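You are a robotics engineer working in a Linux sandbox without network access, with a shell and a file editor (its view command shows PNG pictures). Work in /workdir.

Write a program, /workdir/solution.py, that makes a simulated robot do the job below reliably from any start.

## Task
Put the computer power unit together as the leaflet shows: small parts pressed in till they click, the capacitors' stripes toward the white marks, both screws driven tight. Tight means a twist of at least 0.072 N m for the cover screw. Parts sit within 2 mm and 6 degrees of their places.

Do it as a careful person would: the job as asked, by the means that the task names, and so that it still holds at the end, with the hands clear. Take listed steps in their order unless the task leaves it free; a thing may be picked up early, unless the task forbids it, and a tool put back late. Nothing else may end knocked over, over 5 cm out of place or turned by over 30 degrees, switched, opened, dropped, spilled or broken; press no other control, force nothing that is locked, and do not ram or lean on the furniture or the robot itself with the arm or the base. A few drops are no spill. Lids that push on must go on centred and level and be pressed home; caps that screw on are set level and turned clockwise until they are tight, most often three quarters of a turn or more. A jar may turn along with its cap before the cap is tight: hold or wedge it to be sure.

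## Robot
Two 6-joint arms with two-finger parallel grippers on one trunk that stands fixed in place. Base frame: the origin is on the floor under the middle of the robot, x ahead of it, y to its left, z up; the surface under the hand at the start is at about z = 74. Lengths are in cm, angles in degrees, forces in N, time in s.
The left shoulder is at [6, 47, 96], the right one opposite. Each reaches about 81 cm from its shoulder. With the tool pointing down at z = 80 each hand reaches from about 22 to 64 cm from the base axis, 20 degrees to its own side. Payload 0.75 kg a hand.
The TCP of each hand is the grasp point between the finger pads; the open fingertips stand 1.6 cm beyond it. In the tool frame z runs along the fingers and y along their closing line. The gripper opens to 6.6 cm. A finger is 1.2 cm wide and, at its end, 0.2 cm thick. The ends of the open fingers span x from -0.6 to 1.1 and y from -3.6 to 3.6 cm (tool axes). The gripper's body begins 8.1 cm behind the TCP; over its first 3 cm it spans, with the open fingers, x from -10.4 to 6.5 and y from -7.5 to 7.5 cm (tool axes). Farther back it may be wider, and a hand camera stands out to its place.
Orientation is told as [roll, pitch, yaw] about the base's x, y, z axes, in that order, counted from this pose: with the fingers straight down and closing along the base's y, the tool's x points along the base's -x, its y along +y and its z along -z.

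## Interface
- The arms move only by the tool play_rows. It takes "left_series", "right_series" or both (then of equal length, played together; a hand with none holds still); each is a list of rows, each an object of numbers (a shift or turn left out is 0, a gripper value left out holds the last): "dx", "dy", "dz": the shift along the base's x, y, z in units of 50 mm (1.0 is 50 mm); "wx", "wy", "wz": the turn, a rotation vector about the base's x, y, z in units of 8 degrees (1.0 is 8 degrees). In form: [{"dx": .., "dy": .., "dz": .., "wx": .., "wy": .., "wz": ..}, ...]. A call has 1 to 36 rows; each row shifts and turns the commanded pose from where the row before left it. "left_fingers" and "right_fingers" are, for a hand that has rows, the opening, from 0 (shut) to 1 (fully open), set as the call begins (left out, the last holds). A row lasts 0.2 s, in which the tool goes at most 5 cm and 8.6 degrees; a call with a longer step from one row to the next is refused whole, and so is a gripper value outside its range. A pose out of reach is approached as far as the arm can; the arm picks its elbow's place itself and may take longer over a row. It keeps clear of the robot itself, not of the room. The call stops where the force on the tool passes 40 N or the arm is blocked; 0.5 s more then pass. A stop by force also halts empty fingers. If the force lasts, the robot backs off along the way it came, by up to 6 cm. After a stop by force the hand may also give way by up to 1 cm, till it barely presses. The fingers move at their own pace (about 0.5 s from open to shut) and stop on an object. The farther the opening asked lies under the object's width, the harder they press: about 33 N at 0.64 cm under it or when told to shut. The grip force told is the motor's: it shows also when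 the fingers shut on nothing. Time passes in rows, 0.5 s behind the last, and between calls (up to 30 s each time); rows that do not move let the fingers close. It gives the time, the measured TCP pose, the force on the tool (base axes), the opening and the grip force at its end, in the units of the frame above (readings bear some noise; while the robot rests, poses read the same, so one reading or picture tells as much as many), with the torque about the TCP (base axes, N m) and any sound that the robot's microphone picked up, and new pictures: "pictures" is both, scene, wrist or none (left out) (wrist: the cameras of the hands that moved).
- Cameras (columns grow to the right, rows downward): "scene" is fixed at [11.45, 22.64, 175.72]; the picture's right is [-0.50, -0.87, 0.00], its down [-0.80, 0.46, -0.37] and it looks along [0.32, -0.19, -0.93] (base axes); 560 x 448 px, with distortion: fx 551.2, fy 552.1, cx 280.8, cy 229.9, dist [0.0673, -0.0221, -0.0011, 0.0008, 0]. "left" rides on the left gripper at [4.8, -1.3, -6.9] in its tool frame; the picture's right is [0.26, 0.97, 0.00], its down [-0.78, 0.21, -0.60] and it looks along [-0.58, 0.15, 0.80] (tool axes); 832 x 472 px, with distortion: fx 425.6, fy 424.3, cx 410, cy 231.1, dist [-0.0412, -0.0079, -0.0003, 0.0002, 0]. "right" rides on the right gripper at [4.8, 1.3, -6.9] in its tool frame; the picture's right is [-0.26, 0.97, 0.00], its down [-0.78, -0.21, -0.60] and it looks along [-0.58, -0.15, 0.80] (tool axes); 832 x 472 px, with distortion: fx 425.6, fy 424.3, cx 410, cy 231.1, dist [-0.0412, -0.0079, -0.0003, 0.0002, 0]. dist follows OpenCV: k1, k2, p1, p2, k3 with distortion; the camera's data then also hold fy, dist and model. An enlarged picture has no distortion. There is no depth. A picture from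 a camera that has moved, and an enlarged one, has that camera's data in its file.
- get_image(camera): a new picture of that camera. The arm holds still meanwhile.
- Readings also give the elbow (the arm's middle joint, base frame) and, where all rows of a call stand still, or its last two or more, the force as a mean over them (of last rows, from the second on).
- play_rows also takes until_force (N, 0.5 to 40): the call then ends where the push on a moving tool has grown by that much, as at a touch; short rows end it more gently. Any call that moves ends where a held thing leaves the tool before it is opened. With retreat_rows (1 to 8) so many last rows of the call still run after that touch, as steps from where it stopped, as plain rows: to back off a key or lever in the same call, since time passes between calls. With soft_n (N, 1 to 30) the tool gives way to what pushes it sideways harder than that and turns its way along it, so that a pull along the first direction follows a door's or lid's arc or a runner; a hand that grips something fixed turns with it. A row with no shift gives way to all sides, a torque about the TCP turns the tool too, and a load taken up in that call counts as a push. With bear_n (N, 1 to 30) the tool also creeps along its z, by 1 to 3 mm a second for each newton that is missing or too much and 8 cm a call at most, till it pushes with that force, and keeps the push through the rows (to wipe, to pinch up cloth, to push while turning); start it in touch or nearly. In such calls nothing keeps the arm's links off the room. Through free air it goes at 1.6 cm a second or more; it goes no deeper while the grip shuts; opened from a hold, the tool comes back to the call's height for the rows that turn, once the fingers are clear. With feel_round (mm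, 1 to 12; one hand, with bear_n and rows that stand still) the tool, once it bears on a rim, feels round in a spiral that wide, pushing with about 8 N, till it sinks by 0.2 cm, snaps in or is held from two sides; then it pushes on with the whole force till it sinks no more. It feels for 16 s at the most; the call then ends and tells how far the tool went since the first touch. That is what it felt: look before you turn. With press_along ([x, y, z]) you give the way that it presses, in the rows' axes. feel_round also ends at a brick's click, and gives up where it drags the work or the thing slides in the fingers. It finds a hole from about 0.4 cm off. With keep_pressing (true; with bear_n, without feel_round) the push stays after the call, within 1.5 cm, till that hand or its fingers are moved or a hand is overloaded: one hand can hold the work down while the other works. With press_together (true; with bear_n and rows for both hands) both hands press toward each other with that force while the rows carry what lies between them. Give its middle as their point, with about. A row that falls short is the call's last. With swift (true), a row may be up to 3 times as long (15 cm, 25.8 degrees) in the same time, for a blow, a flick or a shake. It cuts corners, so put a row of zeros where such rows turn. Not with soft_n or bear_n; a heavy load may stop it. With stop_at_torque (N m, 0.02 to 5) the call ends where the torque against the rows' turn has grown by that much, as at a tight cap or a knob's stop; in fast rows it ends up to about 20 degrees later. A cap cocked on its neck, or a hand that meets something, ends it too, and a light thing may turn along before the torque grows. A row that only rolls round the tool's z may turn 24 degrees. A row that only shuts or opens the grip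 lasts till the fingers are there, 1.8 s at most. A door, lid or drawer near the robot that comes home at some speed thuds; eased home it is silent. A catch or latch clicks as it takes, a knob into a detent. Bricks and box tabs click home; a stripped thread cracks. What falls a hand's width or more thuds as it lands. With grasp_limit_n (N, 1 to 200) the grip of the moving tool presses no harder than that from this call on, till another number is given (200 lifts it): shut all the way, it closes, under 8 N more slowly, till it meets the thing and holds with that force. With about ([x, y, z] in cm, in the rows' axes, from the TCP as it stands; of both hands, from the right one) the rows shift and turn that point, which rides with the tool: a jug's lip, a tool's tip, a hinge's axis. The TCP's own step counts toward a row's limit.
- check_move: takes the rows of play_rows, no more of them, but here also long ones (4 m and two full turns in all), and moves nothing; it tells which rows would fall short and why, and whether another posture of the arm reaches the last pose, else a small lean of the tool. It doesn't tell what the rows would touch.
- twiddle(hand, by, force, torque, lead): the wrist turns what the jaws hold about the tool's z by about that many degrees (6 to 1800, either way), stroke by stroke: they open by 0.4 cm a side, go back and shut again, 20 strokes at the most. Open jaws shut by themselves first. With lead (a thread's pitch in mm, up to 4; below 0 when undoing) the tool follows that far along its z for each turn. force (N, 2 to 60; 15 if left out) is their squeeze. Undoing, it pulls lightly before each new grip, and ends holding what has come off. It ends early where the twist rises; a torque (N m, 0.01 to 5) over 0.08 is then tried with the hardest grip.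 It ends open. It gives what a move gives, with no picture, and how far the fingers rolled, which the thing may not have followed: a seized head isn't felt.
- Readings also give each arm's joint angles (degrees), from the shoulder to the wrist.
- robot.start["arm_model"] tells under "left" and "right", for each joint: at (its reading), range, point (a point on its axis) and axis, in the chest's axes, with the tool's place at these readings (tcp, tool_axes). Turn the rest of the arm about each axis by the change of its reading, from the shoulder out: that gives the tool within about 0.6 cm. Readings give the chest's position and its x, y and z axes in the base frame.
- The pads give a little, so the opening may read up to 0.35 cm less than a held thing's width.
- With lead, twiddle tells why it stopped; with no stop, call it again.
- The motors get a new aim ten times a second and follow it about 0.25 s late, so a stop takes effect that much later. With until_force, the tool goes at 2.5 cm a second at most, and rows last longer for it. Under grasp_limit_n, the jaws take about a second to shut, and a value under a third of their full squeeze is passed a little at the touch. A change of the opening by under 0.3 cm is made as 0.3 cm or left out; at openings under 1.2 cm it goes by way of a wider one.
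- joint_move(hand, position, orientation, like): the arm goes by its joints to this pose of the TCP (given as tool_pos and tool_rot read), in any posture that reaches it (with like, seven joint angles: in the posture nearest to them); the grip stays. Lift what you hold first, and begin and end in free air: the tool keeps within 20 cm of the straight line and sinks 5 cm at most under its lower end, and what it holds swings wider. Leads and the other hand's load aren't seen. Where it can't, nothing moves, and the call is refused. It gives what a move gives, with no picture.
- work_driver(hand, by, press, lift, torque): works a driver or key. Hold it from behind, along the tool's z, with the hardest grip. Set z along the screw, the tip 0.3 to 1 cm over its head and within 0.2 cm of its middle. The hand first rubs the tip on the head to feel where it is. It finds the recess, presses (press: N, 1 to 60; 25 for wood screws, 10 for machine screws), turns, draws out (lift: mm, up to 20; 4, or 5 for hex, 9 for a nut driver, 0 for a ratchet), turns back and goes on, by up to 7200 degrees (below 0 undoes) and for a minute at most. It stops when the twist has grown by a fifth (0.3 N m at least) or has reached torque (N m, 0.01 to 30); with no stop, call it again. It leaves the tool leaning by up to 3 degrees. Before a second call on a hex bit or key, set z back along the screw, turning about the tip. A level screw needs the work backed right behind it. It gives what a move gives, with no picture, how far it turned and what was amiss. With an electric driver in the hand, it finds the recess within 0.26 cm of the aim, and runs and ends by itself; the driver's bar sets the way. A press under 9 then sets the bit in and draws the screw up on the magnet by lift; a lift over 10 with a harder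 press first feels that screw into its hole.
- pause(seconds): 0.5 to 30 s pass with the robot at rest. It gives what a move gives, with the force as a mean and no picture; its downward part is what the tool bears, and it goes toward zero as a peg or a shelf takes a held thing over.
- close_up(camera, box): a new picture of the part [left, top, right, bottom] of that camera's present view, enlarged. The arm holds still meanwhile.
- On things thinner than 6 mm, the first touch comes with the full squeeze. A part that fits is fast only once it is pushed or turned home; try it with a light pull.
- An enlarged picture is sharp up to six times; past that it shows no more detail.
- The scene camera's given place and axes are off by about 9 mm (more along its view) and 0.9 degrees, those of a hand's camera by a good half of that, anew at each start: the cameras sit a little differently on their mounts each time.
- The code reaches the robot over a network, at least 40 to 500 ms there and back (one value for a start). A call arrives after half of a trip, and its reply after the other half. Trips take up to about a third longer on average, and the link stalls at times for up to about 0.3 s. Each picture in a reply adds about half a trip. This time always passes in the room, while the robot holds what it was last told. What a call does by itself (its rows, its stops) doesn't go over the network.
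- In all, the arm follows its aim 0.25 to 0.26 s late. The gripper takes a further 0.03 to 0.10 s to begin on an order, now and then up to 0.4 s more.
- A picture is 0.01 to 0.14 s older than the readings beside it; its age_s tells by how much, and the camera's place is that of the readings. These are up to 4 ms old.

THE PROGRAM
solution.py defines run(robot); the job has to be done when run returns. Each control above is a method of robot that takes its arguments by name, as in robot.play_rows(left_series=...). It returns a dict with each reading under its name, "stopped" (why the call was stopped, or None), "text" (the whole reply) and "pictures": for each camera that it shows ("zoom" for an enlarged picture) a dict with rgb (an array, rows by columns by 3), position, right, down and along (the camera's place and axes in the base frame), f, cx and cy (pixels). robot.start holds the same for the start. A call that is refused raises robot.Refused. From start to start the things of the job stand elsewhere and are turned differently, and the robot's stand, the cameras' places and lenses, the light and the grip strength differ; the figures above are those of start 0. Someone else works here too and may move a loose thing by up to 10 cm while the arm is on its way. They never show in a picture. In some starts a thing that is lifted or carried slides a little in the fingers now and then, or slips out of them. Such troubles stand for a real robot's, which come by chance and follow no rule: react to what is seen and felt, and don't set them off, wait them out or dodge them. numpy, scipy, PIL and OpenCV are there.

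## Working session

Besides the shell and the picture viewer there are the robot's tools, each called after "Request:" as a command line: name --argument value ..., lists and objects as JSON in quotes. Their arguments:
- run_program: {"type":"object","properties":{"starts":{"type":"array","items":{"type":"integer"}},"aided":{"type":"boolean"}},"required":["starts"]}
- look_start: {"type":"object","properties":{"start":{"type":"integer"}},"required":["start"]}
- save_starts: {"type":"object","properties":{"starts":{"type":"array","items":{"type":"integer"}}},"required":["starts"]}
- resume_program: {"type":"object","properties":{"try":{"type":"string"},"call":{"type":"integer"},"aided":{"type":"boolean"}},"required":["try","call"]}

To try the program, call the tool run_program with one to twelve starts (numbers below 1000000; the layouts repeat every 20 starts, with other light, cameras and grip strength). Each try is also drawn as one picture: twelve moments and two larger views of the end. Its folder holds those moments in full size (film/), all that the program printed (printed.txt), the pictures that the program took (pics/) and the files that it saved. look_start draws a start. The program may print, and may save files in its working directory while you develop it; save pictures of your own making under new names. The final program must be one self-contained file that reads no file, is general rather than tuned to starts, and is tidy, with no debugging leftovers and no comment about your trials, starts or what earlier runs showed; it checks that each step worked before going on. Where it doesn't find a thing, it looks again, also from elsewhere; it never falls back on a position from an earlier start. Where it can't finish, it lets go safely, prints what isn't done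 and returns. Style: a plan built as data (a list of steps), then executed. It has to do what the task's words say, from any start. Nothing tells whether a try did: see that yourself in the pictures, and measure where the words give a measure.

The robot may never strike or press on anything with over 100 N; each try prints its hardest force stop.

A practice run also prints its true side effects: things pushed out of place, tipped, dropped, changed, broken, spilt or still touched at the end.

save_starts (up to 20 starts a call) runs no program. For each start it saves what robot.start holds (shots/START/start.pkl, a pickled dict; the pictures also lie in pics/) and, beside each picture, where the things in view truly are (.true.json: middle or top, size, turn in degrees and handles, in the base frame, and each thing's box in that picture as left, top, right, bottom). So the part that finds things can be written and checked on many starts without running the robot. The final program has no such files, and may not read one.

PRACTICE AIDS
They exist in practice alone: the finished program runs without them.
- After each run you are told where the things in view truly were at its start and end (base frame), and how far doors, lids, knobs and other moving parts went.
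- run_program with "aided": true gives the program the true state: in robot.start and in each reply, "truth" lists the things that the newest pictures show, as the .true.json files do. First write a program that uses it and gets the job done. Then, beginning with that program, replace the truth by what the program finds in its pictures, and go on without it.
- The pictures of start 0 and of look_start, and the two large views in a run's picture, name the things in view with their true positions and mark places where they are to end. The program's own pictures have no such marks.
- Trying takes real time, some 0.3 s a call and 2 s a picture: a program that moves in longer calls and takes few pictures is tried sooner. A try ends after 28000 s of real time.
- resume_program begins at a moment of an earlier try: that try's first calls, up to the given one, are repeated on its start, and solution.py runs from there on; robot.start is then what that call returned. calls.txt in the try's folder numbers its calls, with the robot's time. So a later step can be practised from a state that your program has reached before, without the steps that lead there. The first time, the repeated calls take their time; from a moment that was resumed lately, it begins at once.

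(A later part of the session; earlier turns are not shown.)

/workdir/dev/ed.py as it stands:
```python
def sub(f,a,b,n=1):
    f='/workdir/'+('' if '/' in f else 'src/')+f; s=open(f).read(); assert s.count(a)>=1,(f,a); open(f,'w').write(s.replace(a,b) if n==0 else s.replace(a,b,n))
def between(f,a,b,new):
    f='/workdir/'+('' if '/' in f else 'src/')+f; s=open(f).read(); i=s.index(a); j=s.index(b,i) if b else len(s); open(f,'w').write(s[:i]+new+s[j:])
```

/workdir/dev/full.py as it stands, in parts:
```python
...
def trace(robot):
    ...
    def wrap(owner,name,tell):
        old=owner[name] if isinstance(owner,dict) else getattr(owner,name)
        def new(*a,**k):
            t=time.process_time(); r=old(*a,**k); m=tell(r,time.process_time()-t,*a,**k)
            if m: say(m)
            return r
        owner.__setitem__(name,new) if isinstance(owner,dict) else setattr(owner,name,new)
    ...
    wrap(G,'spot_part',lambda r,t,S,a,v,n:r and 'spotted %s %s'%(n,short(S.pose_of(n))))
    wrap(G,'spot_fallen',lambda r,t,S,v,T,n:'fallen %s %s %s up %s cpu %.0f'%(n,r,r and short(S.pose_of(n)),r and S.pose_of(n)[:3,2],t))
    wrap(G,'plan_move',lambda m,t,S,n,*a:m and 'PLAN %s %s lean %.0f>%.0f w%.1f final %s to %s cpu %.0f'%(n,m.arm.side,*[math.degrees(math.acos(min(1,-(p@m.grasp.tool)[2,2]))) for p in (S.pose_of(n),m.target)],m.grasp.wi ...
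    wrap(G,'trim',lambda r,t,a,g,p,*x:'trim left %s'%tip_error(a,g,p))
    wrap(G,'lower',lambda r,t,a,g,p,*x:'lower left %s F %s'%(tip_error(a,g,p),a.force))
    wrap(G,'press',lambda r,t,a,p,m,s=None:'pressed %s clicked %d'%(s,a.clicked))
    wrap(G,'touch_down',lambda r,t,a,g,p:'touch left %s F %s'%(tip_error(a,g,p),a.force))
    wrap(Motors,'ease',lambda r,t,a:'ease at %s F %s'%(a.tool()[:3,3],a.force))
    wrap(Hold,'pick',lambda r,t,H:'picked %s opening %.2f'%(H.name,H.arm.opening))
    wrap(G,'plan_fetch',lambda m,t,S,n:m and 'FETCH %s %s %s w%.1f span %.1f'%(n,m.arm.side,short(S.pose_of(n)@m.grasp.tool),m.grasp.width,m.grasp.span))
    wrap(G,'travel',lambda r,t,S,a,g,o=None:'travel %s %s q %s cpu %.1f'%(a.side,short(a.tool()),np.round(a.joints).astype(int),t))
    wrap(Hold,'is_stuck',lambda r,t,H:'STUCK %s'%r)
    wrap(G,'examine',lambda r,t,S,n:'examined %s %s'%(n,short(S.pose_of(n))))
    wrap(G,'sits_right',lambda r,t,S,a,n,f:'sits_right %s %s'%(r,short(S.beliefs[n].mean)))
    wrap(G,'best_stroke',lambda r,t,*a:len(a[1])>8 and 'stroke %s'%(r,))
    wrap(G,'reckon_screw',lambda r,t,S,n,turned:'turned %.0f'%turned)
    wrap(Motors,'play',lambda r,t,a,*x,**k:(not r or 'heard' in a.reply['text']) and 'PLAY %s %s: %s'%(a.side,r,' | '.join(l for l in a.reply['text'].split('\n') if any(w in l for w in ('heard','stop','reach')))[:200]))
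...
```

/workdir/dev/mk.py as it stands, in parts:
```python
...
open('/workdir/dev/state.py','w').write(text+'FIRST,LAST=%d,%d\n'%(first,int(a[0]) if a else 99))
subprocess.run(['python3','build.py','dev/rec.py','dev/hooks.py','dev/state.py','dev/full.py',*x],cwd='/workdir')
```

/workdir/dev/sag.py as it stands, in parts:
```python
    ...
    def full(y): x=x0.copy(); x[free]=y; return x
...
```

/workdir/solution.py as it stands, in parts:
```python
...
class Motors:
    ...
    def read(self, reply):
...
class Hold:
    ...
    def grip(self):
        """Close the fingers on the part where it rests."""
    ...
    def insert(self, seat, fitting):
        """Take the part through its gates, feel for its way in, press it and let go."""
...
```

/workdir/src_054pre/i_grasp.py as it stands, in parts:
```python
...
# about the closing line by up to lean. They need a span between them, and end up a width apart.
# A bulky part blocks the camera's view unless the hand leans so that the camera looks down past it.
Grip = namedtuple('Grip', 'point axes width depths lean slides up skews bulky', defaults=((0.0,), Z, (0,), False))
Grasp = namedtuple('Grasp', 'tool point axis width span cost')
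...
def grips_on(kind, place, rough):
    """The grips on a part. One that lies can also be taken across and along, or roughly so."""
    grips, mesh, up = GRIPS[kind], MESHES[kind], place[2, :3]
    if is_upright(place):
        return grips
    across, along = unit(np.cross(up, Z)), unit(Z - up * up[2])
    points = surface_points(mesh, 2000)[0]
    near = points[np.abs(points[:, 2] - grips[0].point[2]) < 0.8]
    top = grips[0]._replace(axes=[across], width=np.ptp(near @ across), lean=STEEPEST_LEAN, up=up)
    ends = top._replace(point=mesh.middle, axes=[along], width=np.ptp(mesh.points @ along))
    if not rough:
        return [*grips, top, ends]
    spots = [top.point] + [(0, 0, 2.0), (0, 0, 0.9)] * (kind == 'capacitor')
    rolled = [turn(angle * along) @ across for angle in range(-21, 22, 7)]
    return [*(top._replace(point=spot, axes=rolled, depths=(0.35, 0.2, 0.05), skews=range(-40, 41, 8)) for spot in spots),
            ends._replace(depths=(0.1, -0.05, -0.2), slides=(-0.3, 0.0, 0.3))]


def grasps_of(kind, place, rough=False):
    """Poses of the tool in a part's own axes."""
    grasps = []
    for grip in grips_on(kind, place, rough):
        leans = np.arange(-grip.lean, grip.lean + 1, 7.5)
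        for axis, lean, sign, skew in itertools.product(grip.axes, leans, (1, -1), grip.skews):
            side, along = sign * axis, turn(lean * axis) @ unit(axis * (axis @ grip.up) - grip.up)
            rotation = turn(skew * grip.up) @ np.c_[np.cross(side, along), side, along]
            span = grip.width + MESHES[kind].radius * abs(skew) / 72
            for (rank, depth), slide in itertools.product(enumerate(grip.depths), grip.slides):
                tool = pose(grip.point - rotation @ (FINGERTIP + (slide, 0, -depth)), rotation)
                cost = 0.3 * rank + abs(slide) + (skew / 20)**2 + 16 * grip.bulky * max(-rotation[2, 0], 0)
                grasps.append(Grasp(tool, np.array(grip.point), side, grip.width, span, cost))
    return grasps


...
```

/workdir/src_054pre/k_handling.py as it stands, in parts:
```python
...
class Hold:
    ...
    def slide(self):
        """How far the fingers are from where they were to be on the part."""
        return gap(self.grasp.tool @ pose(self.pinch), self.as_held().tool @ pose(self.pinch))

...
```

```bash
cd /workdir && export OMP_NUM_THREADS=1 OPENBLAS_NUM_THREADS=1 && python3 - <<'E'
import sys; sys.path.insert(0,'dev')
from ed import *
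sub('i_grasp.py',"""# A bulky part blocks the camera's view unless the hand leans so that the camera looks down past it.
Grip = namedtuple('Grip', 'point axes width depths lean slides up skews bulky', defaults=((0.0,), Z, (0,), False))""",
"""# A bulky part blocks the camera's view unless the hand leans so that the camera looks down past it.
Grip = namedtuple('Grip', 'point axes width depths lean slides up skews bulky risk', defaults=((0.0,), Z, (0,), False, 0.0))""")
sub('i_grasp.py',"""    ends = top._replace(point=mesh.middle, axes=[along], width=np.ptp(mesh.points @ along))""",
"""    ends = top._replace(point=mesh.middle, axes=[along], width=np.ptp(mesh.points @ along), risk=2.0 * (kind == 'screw'))""")
sub('i_grasp.py',"""cost = 0.3 * rank + abs(slide)""","""cost = grip.risk + 0.3 * rank + abs(slide)""")
sub('dev/full.py',"""'picked %s opening %.2f'%(H.name,H.arm.opening))""","""'picked %s opening %.2f %s slide %s'%(H.name,H.arm.opening,r,np.round(H.slide(),2)))
    wrap(G,'make_room',lambda r,t,S,n:'MADE ROOM for '+n)""")
E
python3 dev/mk.py && python3 -c "import ast;ast.parse(open('solution.py').read())" && rm -rf src_054pre && cp -r src src_054 && cat dev/t.py | head -80
```

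```text
exec(open('/workdir/dev/off.py').read())
exec(open('/workdir/dev/rec.py').read()); exec(open('/workdir/dev/hooks.py').read())
def scene_at(run,name):
    R=loadrec(run); n=[n for n in R['notes'] if n['tag']=='snap' and n['name']==name][-1]
    rep=[r for c,k,r in R['log'][:n['call']] if 'left_tool_pos' in r][-1]
    return restore(Fake({'start':rep}),n['state'])
class Frozen(Scene):
    def __init__(s,note):
        s.P=note['poses']; s.arms={k:None for k in SIDES}; s.hold=None
        s.beliefs={n:Belief(n,p,inverse(s.P[p])@s.P[n],spread_of(.1,.1,.1,2,2,2)) for n,p in note['parents'].items()}
    def pose_of(s,n): return s.P[n] if n in SIDES else Scene.pose_of(s,n)
def view_of(R,note,k=0): return View(picof(R,note['pics'][k]),note['side'],note['mount'],finger_bodies(note['side'],note['gape'],True))
def crop(v,poses,p,r=3.0,size=200):
    px=v.project(poses,np.array([p],float))[0]; d=norm(v.camera(poses)[:3,3]-p); h=max(int(r*v.f/d),4)
    M=np.float32([[size/2/h,0,size/2-px[0]*size/2/h],[0,size/2/h,size/2-px[1]*size/2/h]]); return cv2.warpAffine(v.rgb,M,(size,size),flags=cv2.INTER_CUBIC)
def all_pics(R): return [q for n,k,r in R['log'] for q in r['pictures'].values()]
def zooms_after(R,note):
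    """enlarged pictures taken right after a look, from the same place"""
    out=[]; 
    for n,k,r in R['log'][note['call']:]:
        if n!='close_up': break
        out.append(View(picof(R,r['pictures']['zoom']),note['side'],note['mount'],finger_bodies(note['side'],note['gape'],True)))
    return out
def short(T): return '(%.2f %.2f %.2f|%.0f %.0f %.0f)'%(*T[:3,3],*turn_vector(T))
def zoomin(R,n,name,at=(0,0,0.4),size=(400,300),k=-1,scale=1.0,dots=True):
    f=refit(R,n).draw()
    for d in f.drawings: d.match(f.poses,4*d.view.zoom); d.pull(f.poses,f.names,0.8)
    v=f.views[k]; im=overlay(f.drawings[k],f.poses) if dots else v.rgb
    px=v.project(f.poses,carry(f.poses[name],np.array([at],float)))[0]
    M=np.float32([[scale,0,size[0]/2-px[0]*scale],[0,scale,size[1]/2-px[1]*scale]]); return cv2.warpAffine(im,M,size,flags=cv2.INTER_AREA)
def note_of(R,pic): return [n for n in looks(R) if pic in n['pics']][-1]
def scene_after(run,snap,pic):
    """the scene of a snapshot, with poses and readings as of a later look"""
    R=loadrec(run); S=scene_at(run,snap); n=note_of(R,pic); P=n['poses']
    rep=[r for c,k,r in R['log'][:n['call']] if 'left_tool_pos' in r][-1]
    for a in S.arms.values():
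        a.read(rep); a.stand=P[a.side]@inverse(a.tool())@a.ends()[0]; a.errors[:6]=0
    S.beliefs={k:Belief(k,p,inverse(P[p])@P[k],spread_of(.1,.1,.1,2,2,2)) for k,p in n['parents'].items()}
    return R,S
def scene_mid(run,call):
    R=loadrec(run); st=pickle.load(open(R['dir']+'/mid%d.pkl'%call,'rb'))
    rep=[r for c,k,r in R['log'][:call-R.get('base',0)] if 'left_tool_pos' in r][-1]
    return R,restore(Fake({'start':rep}),st)
```

Request:
run_program --starts '[93,94,95,96,97,98,99,100,101,102,103,104]'

```text
start 93: the program ran to its end; ended at 3125 s after 1521 calls; force stops 0; side effects: none; picture: runs/054_start93/film.png
truly, at the start (base frame, cm): supply board middle [43.5, 17.6, 78.6], turned -90.0 degrees; case fan middle [34.4, 36.6, 79.2], turned 103.0 degrees; supply cover middle [42.5, -19.0, 79.8], turned -90.0 degrees; ceramic fuse middle [26.0, 17.5, 76.3], turned -90.0 degrees; copper choke middle [41.2, 35.5, 75.8], turned -150.0 degrees; control card middle [26.0, 27.0, 77.8], turned -90.0 degrees; capacitor middle [37.9, 31.2, 76.3], turned -62.0 degrees; capacitor middle [25.8, 2.9, 76.3], turned -95.0 degrees; cover screw middle [26.4, -2.8, 75.5], turned 168.0 degrees; steel supply case middle [38.5, 0.4, 79.3], turned -90.0 degrees; brown work board middle [37.5, 0.5, 78.3], turned -90.0 degrees; cross screwdriver middle [28.8, -30.9, 85.4], turned -115.0 degrees; power unit leaflet middle [68.6, 1.3, 87.3], turned -96.0 degrees
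truly, at the end (base frame, cm): supply board middle [38.5, 1.1, 78.3], turned -90.0 degrees; case fan middle [36.3, -5.6, 79.4], turned -90.0 degrees; supply cover middle [38.4, 0.5, 80.5], turned 90.0 degrees; cover screw middle [34.9, 10.2, 75.5], turned -13.0 degrees; cross screwdriver middle [28.8, -30.9, 85.4], turned -116.0 degrees
Setback: the screw 2 is not where it was.
Setback: the fingers get no grip on the screw 2.
Could not run the second screw down: the fingers get no grip on the screw 2.
calls 1521 pics 333 real 3822 s, robot 3455 s

start 94: the program ran to its end; ended at 2835 s after 1570 calls; force stops 0; side effects: none; picture: runs/054_start94/film.png
truly, at the start (base frame, cm): supply board middle [38.5, 22.6, 78.6], turned -90.0 degrees; case fan middle [35.0, 43.4, 79.2], turned -110.0 degrees; supply cover middle [37.6, -22.3, 79.8], turned 70.0 degrees; ceramic fuse middle [21.0, 22.5, 76.3], turned -90.0 degrees; copper choke middle [30.8, 33.1, 75.8], turned -151.0 degrees; control card middle [21.0, 32.0, 77.8], turned -90.0 degrees; capacitor middle [23.2, 11.6, 76.3], turned 134.0 degrees; capacitor middle [22.7, 6.8, 76.3], turned 139.0 degrees; cover screw middle [21.3, -1.5, 75.5], turned -158.0 degrees; steel supply case middle [33.5, 5.4, 79.3], turned -90.0 degrees; cross screwdriver middle [23.8, -25.9, 85.4], turned -114.0 degrees; brown work board middle [32.5, 5.5, 78.3], turned -90.0 degrees; power unit leaflet middle [61.2, 6.4, 87.3], turned -86.0 degrees
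truly, at the end (base frame, cm): case fan middle [31.3, -0.5, 79.4], turned -90.0 degrees; supply cover middle [33.5, 5.5, 80.5], turned -90.0 degrees; cover screw middle [38.3, -0.9, 83.3], turned 161.0 degrees; cross screwdriver middle [23.8, -26.0, 85.4], turned -104.0 degrees; replacement battery middle [41.5, -68.5, 74.9], turned 2.0 degrees
calls 1570 pics 364 real 3796 s, robot 3337 s

start 95: the program ran to its end; ended at 2477 s after 1408 calls; force stops 0; side effects: none; picture: runs/054_start95/film.png
truly, at the start (base frame, cm): supply board middle [48.5, 17.6, 78.6], turned -90.0 degrees; case fan middle [55.8, 32.0, 79.2], turned -9.0 degrees; supply cover middle [43.4, -17.6, 79.8], turned 83.0 degrees; ceramic fuse middle [31.0, 17.5, 76.3], turned -90.0 degrees; copper choke middle [36.5, 22.4, 76.1], turned 108.0 degrees; control card middle [31.0, 27.0, 77.8], turned -90.0 degrees; capacitor middle [42.8, 29.7, 76.3], turned 163.0 degrees; capacitor middle [53.6, 1.5, 76.3], turned 153.0 degrees; cover screw middle [29.3, 20.7, 75.5], turned -61.0 degrees; cover screw middle [29.8, -13.8, 75.5], turned -153.0 degrees; steel supply case middle [43.5, 0.4, 79.3], turned -90.0 degrees; brown work board middle [42.5, 0.5, 78.3], turned -90.0 degrees; cross screwdriver middle [33.8, -30.9, 85.4], turned -115.0 degrees
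truly, at the end (base frame, cm): supply cover middle [43.6, 0.4, 80.5], turned 90.0 degrees; cover screw middle [38.8, 6.8, 83.3], turned 109.0 degrees; cover screw middle [48.4, -6.0, 83.3], turned -65.0 degrees; cross screwdriver middle [33.7, -31.2, 85.4], turned -105.0 degrees
calls 1408 pics 286 real 3373 s, robot 3076 s

start 96: the program ran to its end; ended at 2282 s after 1341 calls; force stops 0; side effects: none; picture: runs/054_start96/film.png
truly, at the start (base frame, cm): supply board middle [43.5, 22.6, 78.6], turned -90.0 degrees; case fan middle [50.7, 33.7, 79.2], turned -164.0 degrees; supply cover middle [42.5, -21.8, 79.8], turned -118.0 degrees; ceramic fuse middle [26.0, 22.5, 76.3], turned -90.0 degrees; copper choke middle [34.4, 29.4, 75.8], turned -91.0 degrees; control card middle [26.0, 32.0, 77.8], turned -90.0 degrees; capacitor middle [26.2, -10.4, 76.3], turned 51.0 degrees; capacitor middle [31.6, 34.7, 76.3], turned 85.0 degrees; cover screw middle [27.9, -3.0, 75.5], turned -163.0 degrees; cross screwdriver middle [28.8, -25.9, 85.4], turned -114.0 degrees; steel supply case middle [38.5, 5.4, 79.3], turned -90.0 degrees; brown work board middle [37.5, 5.5, 78.3], turned -90.0 degrees
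truly, at the end (base frame, cm): supply board middle [38.5, 6.0, 78.3], turned -90.0 degrees; supply cover middle [38.5, 5.5, 80.5], turned 90.0 degrees; cover screw middle [36.7, 10.6, 84.0], turned -158.0 degrees; cross screwdriver middle [28.9, -25.9, 85.4], turned -116.0 degrees
Setback: the fingers get no grip on the screw 2.
Could not run the second screw down: the fingers get no grip on the screw 2.
calls 1341 pics 322 real 3028 s, robot 2675 s

start 97: the program ran to its end; ended at 1290 s after 605 calls; force stops 0; side effects: none; picture: runs/054_start97/film.png
truly, at the start (base frame, cm): supply board middle [53.5, 17.6, 78.6], turned -90.0 degrees; case fan middle [60.7, 34.7, 79.2], turned 128.0 degrees; supply cover middle [52.5, -19.0, 79.8], turned -90.0 degrees; ceramic fuse middle [36.0, 17.5, 76.3], turned -90.0 degrees; copper choke middle [44.1, 30.1, 75.8], turned 158.0 degrees; control card middle [36.0, 27.0, 77.8], turned -90.0 degrees; capacitor middle [60.2, 8.2, 76.3], turned 35.0 degrees; capacitor middle [52.1, 32.6, 76.3], turned -31.0 degrees; cover screw middle [34.9, -21.4, 75.5], turned -108.0 degrees; cover screw middle [45.4, -28.7, 75.5], turned -36.0 degrees; cross screwdriver middle [38.8, -30.9, 85.4], turned -115.0 degrees; steel supply case middle [48.5, 0.4, 79.3], turned -90.0 degrees; brown work board middle [47.5, 0.5, 78.3], turned -90.0 degrees
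truly, at the end (base frame, cm): supply board middle [38.4, 1.8, 79.7], turned 170.0 degrees; case fan middle [60.7, 34.7, 79.2], turned 129.0 degrees; supply cover middle [52.5, -19.0, 79.8], turned -90.0 degrees; ceramic fuse middle [36.0, 17.5, 76.3], turned -90.0 degrees; copper choke middle [44.1, 30.1, 75.8], turned 158.0 degrees; control card middle [36.0, 27.0, 77.8], turned -90.0 degrees; capacitor middle [60.2, 8.2, 76.3], turned 35.0 degrees; capacitor middle [52.1, 32.6, 76.3], turned -31.0 degrees; cover screw middle [34.9, -21.4, 75.5], turned -108.0 degrees; cover screw middle [45.4, -28.8, 75.5], turned -36.0 degrees; cross screwdriver middle [38.8, -30.9, 85.4], turned -115.0 degrees
Setback: the left hand was stopped short of its goal.
Setback: the board is not where it was.
Setback: the board is not to be found.
Could not set the supply board on its pegs: the board is not to be found.
calls 605 pics 186 real 1062 s, robot 782 s

start 98: the program ran to its end; ended at 3126 s after 1612 calls; force stops 0; side effects: none; picture: runs/054_start98/film.png
truly, at the start (base frame, cm): supply board middle [53.5, 17.6, 78.6], turned -90.0 degrees; case fan middle [37.6, 32.1, 79.2], turned 94.0 degrees; supply cover middle [52.5, -19.0, 79.8], turned -90.0 degrees; ceramic fuse middle [36.0, 17.5, 76.3], turned -90.0 degrees; copper choke middle [51.8, 33.6, 75.8], turned -117.0 degrees; control card middle [36.0, 27.0, 77.8], turned -90.0 degrees; capacitor middle [35.9, -1.5, 76.3], turned 162.0 degrees; capacitor middle [40.4, 11.2, 76.3], turned 118.0 degrees; cover screw middle [43.1, -11.5, 75.5], turned -23.0 degrees; cover screw middle [41.4, -21.3, 75.5], turned -11.0 degrees; cross screwdriver middle [38.8, -30.9, 85.4],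 turned -115.0 degrees; steel supply case middle [48.5, 0.4, 79.3], turned -90.0 degrees; brown work board middle [47.5, 0.5, 78.3], turned -90.0 degrees
truly, at the end (base frame, cm): supply cover middle [48.6, 0.5, 80.5], turned -90.0 degrees; cross screwdriver middle [38.5, -31.2, 85.4], turned -99.0 degrees
Setback: the capacitor 1 is not where it was.
calls 1612 pics 356 real 4155 s, robot 3789 s

start 99: the program ran to its end; ended at 2879 s after 1463 calls; force stops 0; side effects: none; picture: runs/054_start99/film.png
truly, at the start (base frame, cm): supply board middle [48.5, 17.6, 78.6], turned -90.0 degrees; case fan middle [50.3, 28.2, 79.2], turned -172.0 degrees; supply cover middle [47.2, -22.5, 79.8], turned 115.0 degrees; ceramic fuse middle [31.0, 17.5, 76.3], turned -90.0 degrees; copper choke middle [30.7, 8.3, 75.8], turned 53.0 degrees; control card middle [31.0, 27.0, 77.8], turned -90.0 degrees; capacitor middle [43.0, 36.1, 76.3], turned -68.0 degrees; capacitor middle [38.3, 32.5, 76.3], turned 40.0 degrees; cover screw middle [41.6, 10.9, 75.5], turned -123.0 degrees; cover screw middle [29.6, -21.5, 75.5], turned -139.0 degrees; steel supply case middle [43.5, 0.4, 79.3], turned -90.0 degrees; brown work board middle [42.5, 0.5, 78.3], turned -90.0 degrees; cross screwdriver middle [33.8, -30.9, 85.4], turned -114.0 degrees; power unit leaflet middle [70.3, 7.0, 87.3], turned -89.0 degrees
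truly, at the end (base frame, cm): supply cover middle [43.4, 0.5, 80.5], turned 90.0 degrees; cover screw middle [48.2, -5.9, 83.3], turned -34.0 degrees; cross screwdriver middle [33.8, -30.8, 85.4], turned -107.0 degrees
calls 1463 pics 327 real 3859 s, robot 3511 s

start 100: the program ran to its end; ended at 2714 s after 1447 calls; force stops 0; side effects: none; picture: runs/054_start100/film.png
truly, at the start (base frame, cm): supply board middle [48.5, 22.6, 78.6], turned -90.0 degrees; case fan middle [35.4, 37.4, 79.2], turned 164.0 degrees; supply cover middle [47.4, -17.9, 79.8], turned 69.0 degrees; ceramic fuse middle [31.0, 22.5, 76.3], turned -90.0 degrees; copper choke middle [43.6, 37.6, 75.8], turned -57.0 degrees; control card middle [31.0, 32.0, 77.8], turned -90.0 degrees; capacitor middle [32.5, -3.2, 76.3], turned 76.0 degrees; cover screw middle [37.7, -4.1, 75.5], turned -167.0 degrees; cover screw middle [35.2, -19.8, 75.5], turned 155.0 degrees; cross screwdriver middle [33.8, -25.9, 85.4], turned -114.0 degrees; steel supply case middle [43.5, 5.4, 79.3], turned -90.0 degrees; brown work board middle [42.5, 5.5, 78.3], turned -90.0 degrees; power unit leaflet middle [72.1, 3.7, 87.3], turned -86.0 degrees
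truly, at the end (base frame, cm): supply cover middle [43.5, 5.5, 80.5], turned 90.0 degrees; cover screw middle [38.7, 11.9, 83.3], turned -66.0 degrees; cover screw middle [48.3, -1.0, 83.3], turned -5.0 degrees; cross screwdriver middle [33.8, -25.9, 85.4], turned -93.0 degrees
Setback: the fingers did not close on the screw 2.
calls 1447 pics 316 real 3751 s, robot 3385 s

start 101: the program ran to its end; ended at 2574 s after 1404 calls; force stops 0; side effects: none; picture: runs/054_start101/film.png
truly, at the start (base frame, cm): supply board middle [38.5, 27.6, 78.6], turned -90.0 degrees; case fan middle [35.8, 47.6, 79.2], turned 83.0 degrees; supply cover middle [38.6, -16.2, 79.8], turned -81.0 degrees; ceramic fuse middle [21.0, 27.5, 76.3], turned -90.0 degrees; copper choke middle [43.1, 43.4, 75.8], turned -118.0 degrees; control card middle [21.0, 37.0, 77.8], turned -90.0 degrees; capacitor middle [31.9, -3.6, 76.3], turned -26.0 degrees; capacitor middle [37.4, 37.0, 76.3], turned 93.0 degrees; cover screw middle [23.8, 26.3, 75.5], turned 138.0 degrees; cover screw middle [47.0, 16.2, 75.5], turned -18.0 degrees; cross screwdriver middle [23.8, -20.9, 85.4], turned -115.0 degrees; steel supply case middle [33.5, 10.4, 79.3], turned -90.0 degrees; brown work board middle [32.5, 10.5, 78.3], turned -90.0 degrees; power unit leaflet middle [63.6, 6.9, 87.3], turned -91.0 degrees
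truly, at the end (base frame, cm): case fan middle [31.3, 4.4, 79.4], turned -90.0 degrees; supply cover middle [33.6, 10.4, 80.5], turned 90.0 degrees; cover screw middle [38.4, 4.1, 83.3], turned 160.0 degrees; cross screwdriver middle [23.3, -20.8, 85.4], turned -57.0 degrees; replacement battery middle [41.5, -63.5, 74.9], turned 2.0 degrees
calls 1404 pics 309 real 3618 s, robot 3282 s

start 102: the program ran to its end; ended at 3363 s after 1766 calls; force stops 0; side effects: none; picture: runs/054_start102/film.png
truly, at the start (base frame, cm): supply board middle [43.5, 17.6, 78.6], turned -90.0 degrees; case fan middle [28.0, 35.8, 79.2], turned -114.0 degrees; supply cover middle [42.5, -19.0, 79.8], turned -90.0 degrees; ceramic fuse middle [26.0, 17.5, 76.3], turned -90.0 degrees; copper choke middle [33.2, 18.2, 76.0], turned -54.0 degrees; control card middle [26.0, 27.0, 77.8], turned -90.0 degrees; capacitor middle [50.9, -0.2, 76.3], turned -7.0 degrees; capacitor middle [24.9, 12.5, 76.3], turned -16.0 degrees; cover screw middle [25.8, -23.8, 75.5], turned -151.0 degrees; cover screw middle [50.5, 5.4, 75.5], turned -16.0 degrees; cross screwdriver middle [28.8, -30.9, 85.4], turned -115.0 degrees; steel supply case middle [38.5, 0.4, 79.3], turned -90.0 degrees; brown work board middle [37.5, 0.5, 78.3], turned -90.0 degrees; power unit leaflet middle [65.1, -12.2, 87.3], turned -92.0 degrees
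truly, at the end (base frame, cm): case fan middle [36.4, -5.4, 79.4], turned -90.0 degrees; supply cover middle [38.5, 0.6, 80.5], turned 90.0 degrees; cover screw middle [43.4, -5.8, 83.3], turned 21.0 degrees; cover screw middle [33.8, 7.0, 83.3], turned 84.0 degrees; cross screwdriver middle [28.8, -30.8, 85.4], turned -99.0 degrees
Setback: the screw 2 is not where it was.
Setback: the screw 2 is not to be found.
calls 1766 pics 420 real 4247 s, robot 3786 s

start 103: the program ran to its end; ended at 2790 s after 1523 calls; force stops 0; side effects: none; picture: runs/054_start103/film.png
truly, at the start (base frame, cm): supply board middle [48.5, 17.6, 78.6], turned -90.0 degrees; case fan middle [54.3, 34.2, 79.2], turned 23.0 degrees; supply cover middle [46.1, -28.3, 79.8], turned -96.0 degrees; ceramic fuse middle [31.0, 17.5, 76.3], turned -90.0 degrees; copper choke middle [41.6, 38.3, 75.8], turned 163.0 degrees; control card middle [31.0, 27.0, 77.8], turned -90.0 degrees; capacitor middle [32.6, -9.6, 76.3], turned 2.0 degrees; capacitor middle [39.2, 20.8, 76.3], turned 6.0 degrees; cover screw middle [28.8, -19.7, 75.5], turned 155.0 degrees; cover screw middle [35.2, -24.7, 75.5], turned -47.0 degrees; steel supply case middle [43.5, 0.4, 79.3], turned -90.0 degrees; cross screwdriver middle [33.8, -30.9, 85.4], turned -115.0 degrees; brown work board middle [42.5, 0.5, 78.3], turned -90.0 degrees; power unit leaflet middle [71.0, -3.4, 87.3], turned -86.0 degrees
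truly, at the end (base frame, cm): supply cover middle [43.5, 0.4, 80.5], turned 90.0 degrees; cover screw middle [48.3, -6.0, 83.3], turned 5.0 degrees; cross screwdriver middle [33.9, -31.0, 85.4], turned -121.0 degrees
Setback: the capacitor 1 is not where it was.
calls 1523 pics 354 real 3882 s, robot 3460 s

start 104: the program ran to its end; ended at 2970 s after 1602 calls; force stops 0; side effects: none; picture: runs/054_start104/film.png
truly, at the start (base frame, cm): supply board middle [48.5, 22.6, 78.6], turned -90.0 degrees; case fan middle [52.9, 42.1, 79.2], turned 115.0 degrees; supply cover middle [46.7, -15.0, 79.8], turned 78.0 degrees; ceramic fuse middle [31.0, 22.5, 76.3], turned -90.0 degrees; copper choke middle [30.1, 17.8, 75.8], turned 154.0 degrees; control card middle [31.0, 32.0, 77.8], turned -90.0 degrees; capacitor middle [44.0, 40.7, 76.3], turned -24.0 degrees; capacitor middle [55.6, 2.4, 76.3], turned 176.0 degrees; cover screw middle [29.6, -9.6, 75.5], turned -125.0 degrees; cover screw middle [29.2, 4.5, 75.5], turned 71.0 degrees; cross screwdriver middle [33.8, -25.9, 85.4], turned -115.0 degrees; steel supply case middle [43.5, 5.4, 79.3], turned -90.0 degrees; brown work board middle [42.5, 5.5, 78.3], turned -90.0 degrees
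truly, at the end (base frame, cm): supply cover middle [43.5, 5.5, 80.5], turned 90.0 degrees; cross screwdriver middle [33.7, -25.8, 85.4], turned -94.0 degrees
Setback: the capacitor 2 is not where it was.
calls 1602 pics 347 real 3942 s, robot 3537 s
```

```bash
cd /workdir && cat dev/around.py && for s in 93 96; do echo == $s; grep -n '^Setback\|^Done\|^Could' runs/054_start$s/trace.txt | tail -12; done; python3 dev/around.py 054_start93 "screw 2 is not where" 30 60 | cut -c1-170
```

```text
import sys,re,glob
run,pat,b,a=sys.argv[1],sys.argv[2],int(sys.argv[3]),int(sys.argv[4]); k=int(sys.argv[5]) if len(sys.argv)>5 else 0
L=[l for l in open(sorted(glob.glob('/workdir/runs/'+run+'*'))[0]+'/trace.txt').read().split('\n') if 'trim left' not in l or len(sys.argv)>6]
i=[j for j,l in enumerate(L) if re.search(pat,l)][k]
for l in L[max(i-b,0):i+a+1]: print(re.sub(r' cpu \S+','',re.sub(r' ray .*pic',' pic',re.sub(r'stops so far.*?\| ','',l))).strip()[:150])
== 93
312:Done: slide in the fan.
314:Done: have the screws within reach still.
340:Done: put on the cover.
390:Done: set the first screw in its hole.
464:Done: run the first screw down.
540:Setback: the screw 2 is not where it was.
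569:Done: set the second screw in its hole.
623:Setback: the fingers get no grip on the screw 2.
649:Setback: the fingers get no grip on the screw 2.
675:Setback: the fingers get no grip on the screw 2.
701:Setback: the fingers get no grip on the screw 2.
702:Could not run the second screw down: the fingers get no grip on the screw 2.
== 96
275:Done: press in the second capacitor.
309:Done: slide in the fan.
311:Done: have the screws within reach still.
337:Done: put on the cover.
377:Done: set the first screw in its hole.
459:Done: run the first screw down.
544:Done: set the second screw in its hole.
570:Setback: the fingers get no grip on the screw 2.
596:Setback: the fingers get no grip on the screw 2.
622:Setback: the fingers get no grip on the screw 2.
648:Setback: the fingers get no grip on the screw 2.
649:Could not run the second screw down: the fingers get no grip on the screw 2.
[1051 t2240] look rwz reg 0.75/507 screw 2 0.81/37 (-4.86 6.33 10.46|-0 -3 -180) pic 246
[1054 t2245] look rz reg 0.83/382 screw 2 0.84/21 (-5.03 6.50 8.85|0 2 180) pic 247
[1062 t2260] touch left [-0.03  0.04 -0.83  1.05  0.05 -0.11] F [-1.8 -4.   0.8]
[1063 t2260] look rz reg 0.84/426 screw 2 0.85/20 (-4.93 6.47 8.40|0 -4 -180) pic 248
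[1068 t2268] look rz reg 0.84/422 screw 2 0.84/21 (-5.05 6.52 8.97|-0 -1 180) pic 249
[1076 t2282] touch left [-0.13 -0.11 -0.83 -0.7  -0.57  1.23] F [2.9 3.  3.6]
[1077 t2282] look rz reg 0.83/480 screw 2 0.83/20 (-4.84 6.66 8.40|1 -1 179) pic 250
[1080 t2286] look rz reg 0.84/411 screw 2 0.82/20 (-5.15 6.56 8.84|0 1 -179) pic 251
[1089 t2303] touch left [ 0.16 -0.2  -0.79 -0.27  0.32 -0.29] F [-5.3 -9.2  0.8]
[1090 t2303] look rz reg 0.84/395 screw 2 0.85/20 (-5.13 6.75 8.41|1 1 -179) pic 252
[1095 t2310] look rz reg 0.84/411 screw 2 0.80/20 (-4.84 6.48 8.87|-0 -1 -180) pic 253
[1103 t2325] touch left [-0.24  0.01 -0.71  0.54 -0.6  -0.2 ] F [3.  3.7 1.5]
[1104 t2325] look rz reg 0.84/451 screw 2 0.83/21 (-4.67 6.62 8.39|-1 1 -179) pic 254
[1107 t2329] look rz reg 0.84/432 screw 2 0.84/21 (-4.91 6.35 8.83|-0 0 -179) pic 255
[1124 t2360] touch left [ 0.02  0.02 -0.72 -0.12  0.21  0.15] F [-2.8 -5.8  1.2]
[1125 t2360] look rz reg 0.83/438 screw 2 0.85/22 (-4.99 6.54 8.36|1 0 -180) pic 256
[1129 t2365] look rz reg 0.83/353 screw 2 0.84/23 (-4.93 6.72 8.78|1 0 -179) pic 257
[1139 t2383] touch left [-0.01 -0.25 -0.69  0.24 -0.13  0.26] F [1.3 0.7 6.9]
[1140 t2383] look rz reg 0.83/403 screw 2 0.85/21 (-4.91 6.86 8.31|0 1 -180) pic 258
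[1144 t2389] look rz reg 0.82/307 screw 2 0.85/22 (-5.39 6.72 8.77|0 -0 -180) pic 259
[1153 t2405] touch left [ 0.32 -0.21 -0.69  0.86  0.52  0.56] F [-5.3 -9.4  0.4]
[1154 t2405] look rz reg 0.82/335 screw 2 0.84/23 (-5.27 6.76 8.31|-1 1 180) pic 260
[1157 t2410] look rz reg 0.84/410 screw 2 0.86/23 (-4.61 6.56 8.82|0 1 -180) pic 261
[1174 t2440] touch left [-0.19  0.17 -0.43 -0.05 -0.21 -0.64] F [-1.5 -4.1  1.9]
[1175 t2440] look rz reg 0.84/454 screw 2 0.86/20 (-4.74 6.33 8.06|-0 -1 -179) pic 262
[1176 t2442] pressed None clicked 0
[1180 t2448] look rwz reg 0.75/749 screw 2 0.23/38 (-4.91 6.57 7.67|0 -1 -180) pic 264
[1182 t2455] travel right (-9.99 5.16 18.20|-2 167 22) q [70 32 69 -5 60 76]
[1184 t2455] look rwz reg 0.84/1346 screw 2 0.21/26 (-4.85 6.52 7.78|0 -0 -180) pic 266
[1184 t2455] FORGET screw 2
Setback: the screw 2 is not where it was.
[1186 t2462] travel right (-4.70 5.58 20.50|-85 -140 -36) q [ 60  32  67  15  55 122]
[1188 t2462] look rwz reg 0.83/1249 pic 268
[1190 t2468] travel right (-9.80 5.22 18.63|-2 168 22) q [69 32 68 -5 61 75]
[1192 t2468] look rwz reg 0.85/1534 pic 270
[1192 t2468] fallen screw 2 True (-3.78 6.70 8.52|70 20 1) up [ 0.27 -0.92  0.29]
[1194 t2479] travel right (-5.44 4.85 26.86|-85 -140 -35) q [ 60  29  59  14  66 125]
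[1195 t2479] look rw reg 0.72/613 pic 271
[1196 t2479] look rz reg 0.73/553 screw 2 0.79/50 (-4.83 6.73 8.47|70 21 -2) pic 272
[1199 t2496] PLAN screw 2 right lean 30>43 w0.9 final True to (-3.81 6.44 7.99|0 0 75)
[1201 t2506] travel right (-3.18 5.39 14.29|-127 96 33) q [ 55  42  62  27  59 -56]
[1203 t2506] look rwz reg 0.81/1463 screw 2 0.85/75 (-4.78 6.73 8.46|66 19 -4) pic 274
[1205 t2510] look rz reg 0.85/933 screw 2 0.88/40 (-4.77 6.72 8.47|66 18 -5) pic 275
[1219 t2537] look rz reg 0.86/301 screw 2 0.88/58 (-4.78 6.74 11.09|65 19 -4) pic 276
[1219 t2537] picked screw 2 opening 0.77 True slide [ 0.   -0.02 -0.02  0.21  0.33 -0.01]
[1220 t2543] travel right (-5.29 6.54 12.80|-167 -4 -63) q [ 77  47  59 -44  65 -85]
[1222 t2543] look rwz reg 0.75/470 screw 2 0.86/45 (-4.96 6.75 10.87|0 -1 75) pic 278
[1224 t2547] look rz reg 0.79/130 screw 2 0.87/30 (-4.89 6.68 8.95|-1 -2 75) pic 279
[1234 t2565] touch left [-0.13  0.03 -0.29  0.43 -0.69  0.24] F [-2.7 -3.1  2.5]
[1235 t2565] look rz reg 0.80/135 screw 2 0.86/20 (-4.71 6.52 7.94|0 1 75) pic 280
[1236 t2567] pressed None clicked 0
[1240 t2572] look rwz reg 0.77/745 screw 2 0.69/39 (-4.95 6.47 7.67|-0 -0 75) pic 282
[1240 t2572] sits_right True (-4.92 6.45 7.00|-0 -0 75)
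SNAP s13 call 1240
Done: set the second screw in its hole.
[1243 t2591] travel left (-3.53 6.58 12.60|60 170 -0) q [56 32 80 -2 68 13]
[1243 t2591] turned 0
[1245 t2591] look lwz reg 0.80/1169 pic 284
[1252 t2606] lower left [ 0.02  0.1  -0.24 -0.36 -0.12  0.6 ] F [-1.4  2.7  6.1]
[1256 t2624] turned 166
[1257 t2624] look lz reg 0.80/400 pic 285
[1259 t2628] lower left [-0.03 -0.05 -0.21 -0.13  0.19  0.3 ] F [-4.1  5.1  4. ]
[1263 t2646] turned 331
[1264 t2646] look lz reg 0.83/412 pic 286
[1268 t2654] lower left [ 0.    0.08 -0.24  0.09 -0.14  0.6 ] F [-4.1  6.8  3.7]
[1272 t2672] turned 496
[1273 t2672] look lz reg 0.80/426 pic 287
[1275 t2676] lower left [ 0.04 -0.05 -0.27 -0.18 -0.15  0.33] F [ 1.2 -1.3  7. ]
[1279 t2694] turned 661
[1280 t2694] look lz reg 0.85/424 pic 288
[1281 t2697] lower left [ 0.04 -0.14 -0.25 -0.36 -0.17 -0.38] F [-5.3  7.2  4.7]
[1285 t2715] turned 825
[1286 t2715] look lz reg 0.85/367 pic 289
[1295 t2732] lower left [-0.08  0.08 -0.25  0.17 -0.36  0.32] F [0.  2.  5.6]
[1299 t2750] turned 990
[1300 t2750] look lz reg 0.88/392 pic 290
[1303 t2756] lower left [-0.   -0.05 -0.23 -0.18 -0.61  0.73] F [-6.2  8.3  4.6]
[1307 t2774] turned 1154
[1308 t2774] look lz reg 0.81/399 pic 291
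[1313 t2784] lower left [-0.06  0.03 -0.26  0.05 -0.67  0.23] F [-4.6  8.4  3.9]
[1316 t2789] turned 1154
[1317 t2789] look lz reg 0.82/390 pic 292
[1322 t2799] lower left [-0.08  0.09 -0.54  0.9   0.25  0.73] F [-3.5  6.1  0.9]
[1325 t2804] turned 1154
[1326 t2804] look lz reg 0.84/429 pic 293
[1329 t2811] lower left [ 0.1  -0.13 -0.22 -0.6  -0.45  0.74] F [-2.9  6.   8. ]
[1332 t2816] turned 1154
[1333 t2816] look lz reg 0.80/406 pic 294
[1337 t2824] lower left [ 0.06 -0.06 -0.2  -0.26  0.18  1.01] F [ 2.5 -3.6  3.8]
[1340 t2829] turned 1154
[1341 t2829] look lz reg 0.83/388 pic 295
```

```bash
cd /workdir && export OMP_NUM_THREADS=1 OPENBLAS_NUM_THREADS=1 && cat dev/off.py | head -60; sed -n 460,575p runs/054_start96/trace.txt | grep -v 'trim left' | cut -c1-140 | tail -62
```

```text
exec(open('/workdir/dev/env.py').read())
class Fake:
    def __init__(s,R): s.start=R['start']
def truth_of(R):
    T={}
    for r in [R['start']]+[l[2] for l in R['log']]:
        for t in r.get('truth') or []:
            if not any(u['centre']==t['centre'] for u in T.get(t['name'],[])): T.setdefault(t['name'],[]).append(t)
    return T
def survey_views(R):
    """yields (scene, arm, tag, picture) in order, with readings set"""
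    S=Scene(Fake(R)); notes={n['call']:n for n in R['notes']}
    for i,(name,k,r) in enumerate(R['log']):
        for a in S.arms.values():
            if name=='play_rows' and a.side+'_series' in k: a.read(r)
        if i+1 in notes:
            n=notes[i+1]; a=S.arms[n['side']]
            if n['tag']=='high': a.mount=n['mount']
            yield S,a,n['tag'],picof(R,r['pictures'][a.side])
def register(S,a,pic,R):
    own=View(pic,'base',a.reading@a.mount); p=R['start']['pictures']['scene']; sc=View(p,'base',camera_pose(p))
    v=View(pic,a.side,a.mount,finger_bodies(a.side,a.opening,True)); out=[]
    for stand in (inverse(locate_bench([own])),inverse(locate_bench([own,sc])),S.arms['left'].ends()[0]):
        a.stand=stand
        f=S.fit(a,[v]); f.search(a.side,a.belief().spread,(16,8,4)).refine(12,8,5,4); out.append((f.support()[0],stand,f))
        if out[-1][0]>0.68: break
    _,a.stand,f=max(out,key=lambda o:o[0]); return f
KIND={'supply cover':'cover','case fan':'fan','capacitor':'capacitor','copper choke':'choke','cover screw':'screw'}
  [962 t1763] picked screw 2 opening 0.78 True slide [ 0.01 -0.09  0.03 -0.3  -0.29 -0.02]
  [963 t1768] travel right (-4.58 6.12 13.34|-32 122 17) q [ 74  43  73 -62  40  93] cpu 0.1
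  [965 t1768] look rwz reg 0.78/532 screw 2 0.74/123 (-4.80 6.49 10.98|0 3 120) ray [ 0.88  0.35 -0.32] pic 251
  [967 t1771] look rz reg 0.74/185 screw 2 0.79/87 (-4.72 6.62 8.93|-0 1 120) ray [ 0.89  0.36 -0.28] pic 252
  [982 t1793] touch left [-0.    0.03 -0.92  0.49  1.8  -0.29] F [-0.5 -6.   1.2]
  [983 t1793] look rz reg 0.53/274 screw 2 0.83/83 (-4.83 6.55 8.57|-2 1 120) ray [ 0.9   0.36 -0.24] pic 253
  [987 t1798] look rz reg 0.64/262 screw 2 0.83/101 (-5.00 6.49 9.07|-0 0 120) ray [ 0.9   0.36 -0.24] pic 254
  [994 t1808] touch left [ 0.05  0.01 -0.64  0.97 -0.57 -0.7 ] F [0.8 0.4 0.2]
  [995 t1808] look rz reg 0.61/264 screw 2 0.87/81 (-4.99 6.53 8.28|-0 2 120) ray [ 0.9   0.37 -0.24] pic 255
  [1000 t1815] look rz reg 0.73/228 screw 2 0.88/103 (-4.22 6.92 8.90|-2 -1 120) ray [ 0.91  0.37 -0.2 ] pic 256
  [1009 t1828] touch left [-0.64 -0.24 -0.82  1.24  0.9  -0.43] F [-1.8 -7.1  3. ]
  [1010 t1828] look rz reg 0.71/300 screw 2 0.87/96 (-4.11 6.84 8.54|-2 0 120) ray [ 0.91  0.37 -0.21] pic 257
  [1013 t1832] look rz reg 0.70/281 screw 2 0.86/102 (-5.06 6.61 9.06|-1 -0 120) ray [ 0.9   0.37 -0.21] pic 258
  [1030 t1857] touch left [ 0.13  0.09 -0.74  0.08  0.76  0.22] F [1.6 2.5 1.3]
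  [1031 t1857] look rz reg 0.77/240 screw 2 0.88/94 (-4.91 6.49 8.41|-1 -1 119) ray [ 0.91  0.37 -0.2 ] pic 259
  [1035 t1861] look rz reg 0.70/268 screw 2 0.86/107 (-4.65 6.81 8.88|-1 -1 119) ray [ 0.91  0.37 -0.2 ] pic 260
  [1041 t1870] touch left [-0.32 -0.29 -1.03  0.2   1.45  0.09] F [ 0.8  3.7 -1.1]
  [1042 t1870] look rz reg 0.69/282 screw 2 0.87/103 (-4.45 6.87 8.72|-2 -1 120) ray [ 0.91  0.37 -0.19] pic 261
  [1045 t1874] look rz reg 0.72/278 screw 2 0.85/100 (-4.97 6.29 8.93|-0 -0 120) ray [ 0.9   0.37 -0.22] pic 262
  [1055 t1888] touch left [ 0.25  0.28 -0.88  0.94  0.85 -0.92] F [ -2.4 -11.1   2.6]
  [1056 t1888] look rz reg 0.75/281 screw 2 0.88/108 (-5.02 6.31 8.56|-2 0 121) ray [ 0.9   0.39 -0.21] pic 263
  [1060 t1893] look rz reg 0.81/185 screw 2 0.87/101 (-4.63 6.70 9.23|0 -1 120) ray [ 0.9   0.38 -0.21] pic 264
  [1067 t1904] touch left [-0.29 -0.11 -0.89  0.87  0.28 -0.71] F [-0.6 -1.6  0.9]
  [1068 t1904] look rz reg 0.71/295 screw 2 0.88/108 (-4.49 6.70 8.56|-1 1 120) ray [ 0.9   0.38 -0.22] pic 265
  [1071 t1907] look rz reg 0.71/280 screw 2 0.86/109 (-5.13 6.43 9.14|-1 -1 120) ray [ 0.9   0.38 -0.21] pic 266
  [1079 t1919] touch left [ 0.43  0.05 -0.96  0.63  0.94 -0.71] F [0.4 3.6 1.3]
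  [1080 t1919] look rz reg 0.75/299 screw 2 0.88/106 (-5.18 6.53 8.62|-2 -0 121) ray [ 0.9   0.38 -0.2 ] pic 267
  [1085 t1925] look rz reg 0.71/277 screw 2 0.88/112 (-5.02 6.79 9.16|-1 -1 120) ray [ 0.9   0.38 -0.2 ] pic 268
  [1096 t1941] touch left [ 0.02 -0.11 -0.95 -0.6  -0.45  0.96] F [0.  0.3 0.3]
  [1097 t1941] look rz reg 0.73/259 screw 2 0.86/107 (-4.79 6.68 8.59|0 -1 119) ray [ 0.91  0.36 -0.21] pic 269
  [1100 t1944] look rz reg 0.72/277 screw 2 0.86/107 (-4.97 6.31 8.97|-0 -1 120) ray [ 0.9   0.38 -0.21] pic 270
  [1110 t1958] touch left [ 0.29  0.26 -0.63  0.63 -0.44 -0.38] F [2.7 6.3 1.5]
  [1111 t1958] look rz reg 0.77/242 screw 2 0.88/100 (-5.02 6.32 8.28|-0 1 120) ray [ 0.9   0.38 -0.22] pic 271
  [1112 t1960] pressed None clicked 0
  [1116 t1964] look rwz reg 0.79/350 screw 2 0.52/59 (-4.71 6.47 7.77|-0 -1 120) pic 273
  [1116 t1964] sits_right True (-4.76 6.35 7.12|0 -0 120)
SNAP s13 call 1116
Done: set the second screw in its hole.
  [1118 t1979] travel left (-3.21 6.65 12.67|32 177 -0) q [52 24 92 -1 62 32] cpu 0.1
  [1118 t1979] turned 0
  [1120 t1979] look lwz reg 0.75/629 pic 275
  [1127 t1991] lower left [-0.    0.05 -0.29 -0.2   0.25  0.37] F [-1.7  3.5  8.1]
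  [1130 t1996] turned 0
  [1132 t1996] look lwz reg 0.79/789 pic 277
  [1135 t2002] lower left [-0.    0.06 -0.23  0.13 -0.24  0.67] F [-4.2  4.5  6.2]
  [1138 t2007] turned 0
  [1140 t2007] look lwz reg 0.76/632 pic 279
  [1141 t2009] lower left [-0.08  0.09 -0.27  0.1  -0.15 -0.31] F [-1.9  3.8  4.3]
  [1144 t2014] turned 0
  [1146 t2014] look lwz reg 0.79/644 pic 281
  [1157 t2031] lower left [-0.01  0.01 -0.22 -0.03 -0.09  1.06] F [-5.1  6.3  2.8]
  [1160 t2036] turned 0
  [1162 t2036] look lwz reg 0.79/676 pic 283
  [1165 t2041] lower left [-0.02  0.03 -0.2  -0.24 -0.05  0.08] F [-5.2  6.7  2.3]
  [1168 t2045] turned 0
  [1170 t2045] look lwz reg 0.77/618 pic 285
  [1171 t2048] lower left [-0.02 -0.09 -0.22 -0.3  -0.21 -0.01] F [-4.   4.   5.9]
Setback: the fingers get no grip on the screw 2.
  [1175 t2054] travel left (-3.56 6.23 12.73|-38 -176 0) q [52 24 91 -1 63 28] cpu 0.0
  [1175 t2054] turned 0
  [1177 t2054] look lwz reg 0.78/790 pic 287
  [1181 t2062] lower left [-0.07  0.   -0.22 -0.19  0.05  0.54] F [-4.4  6.4  3.4]
```

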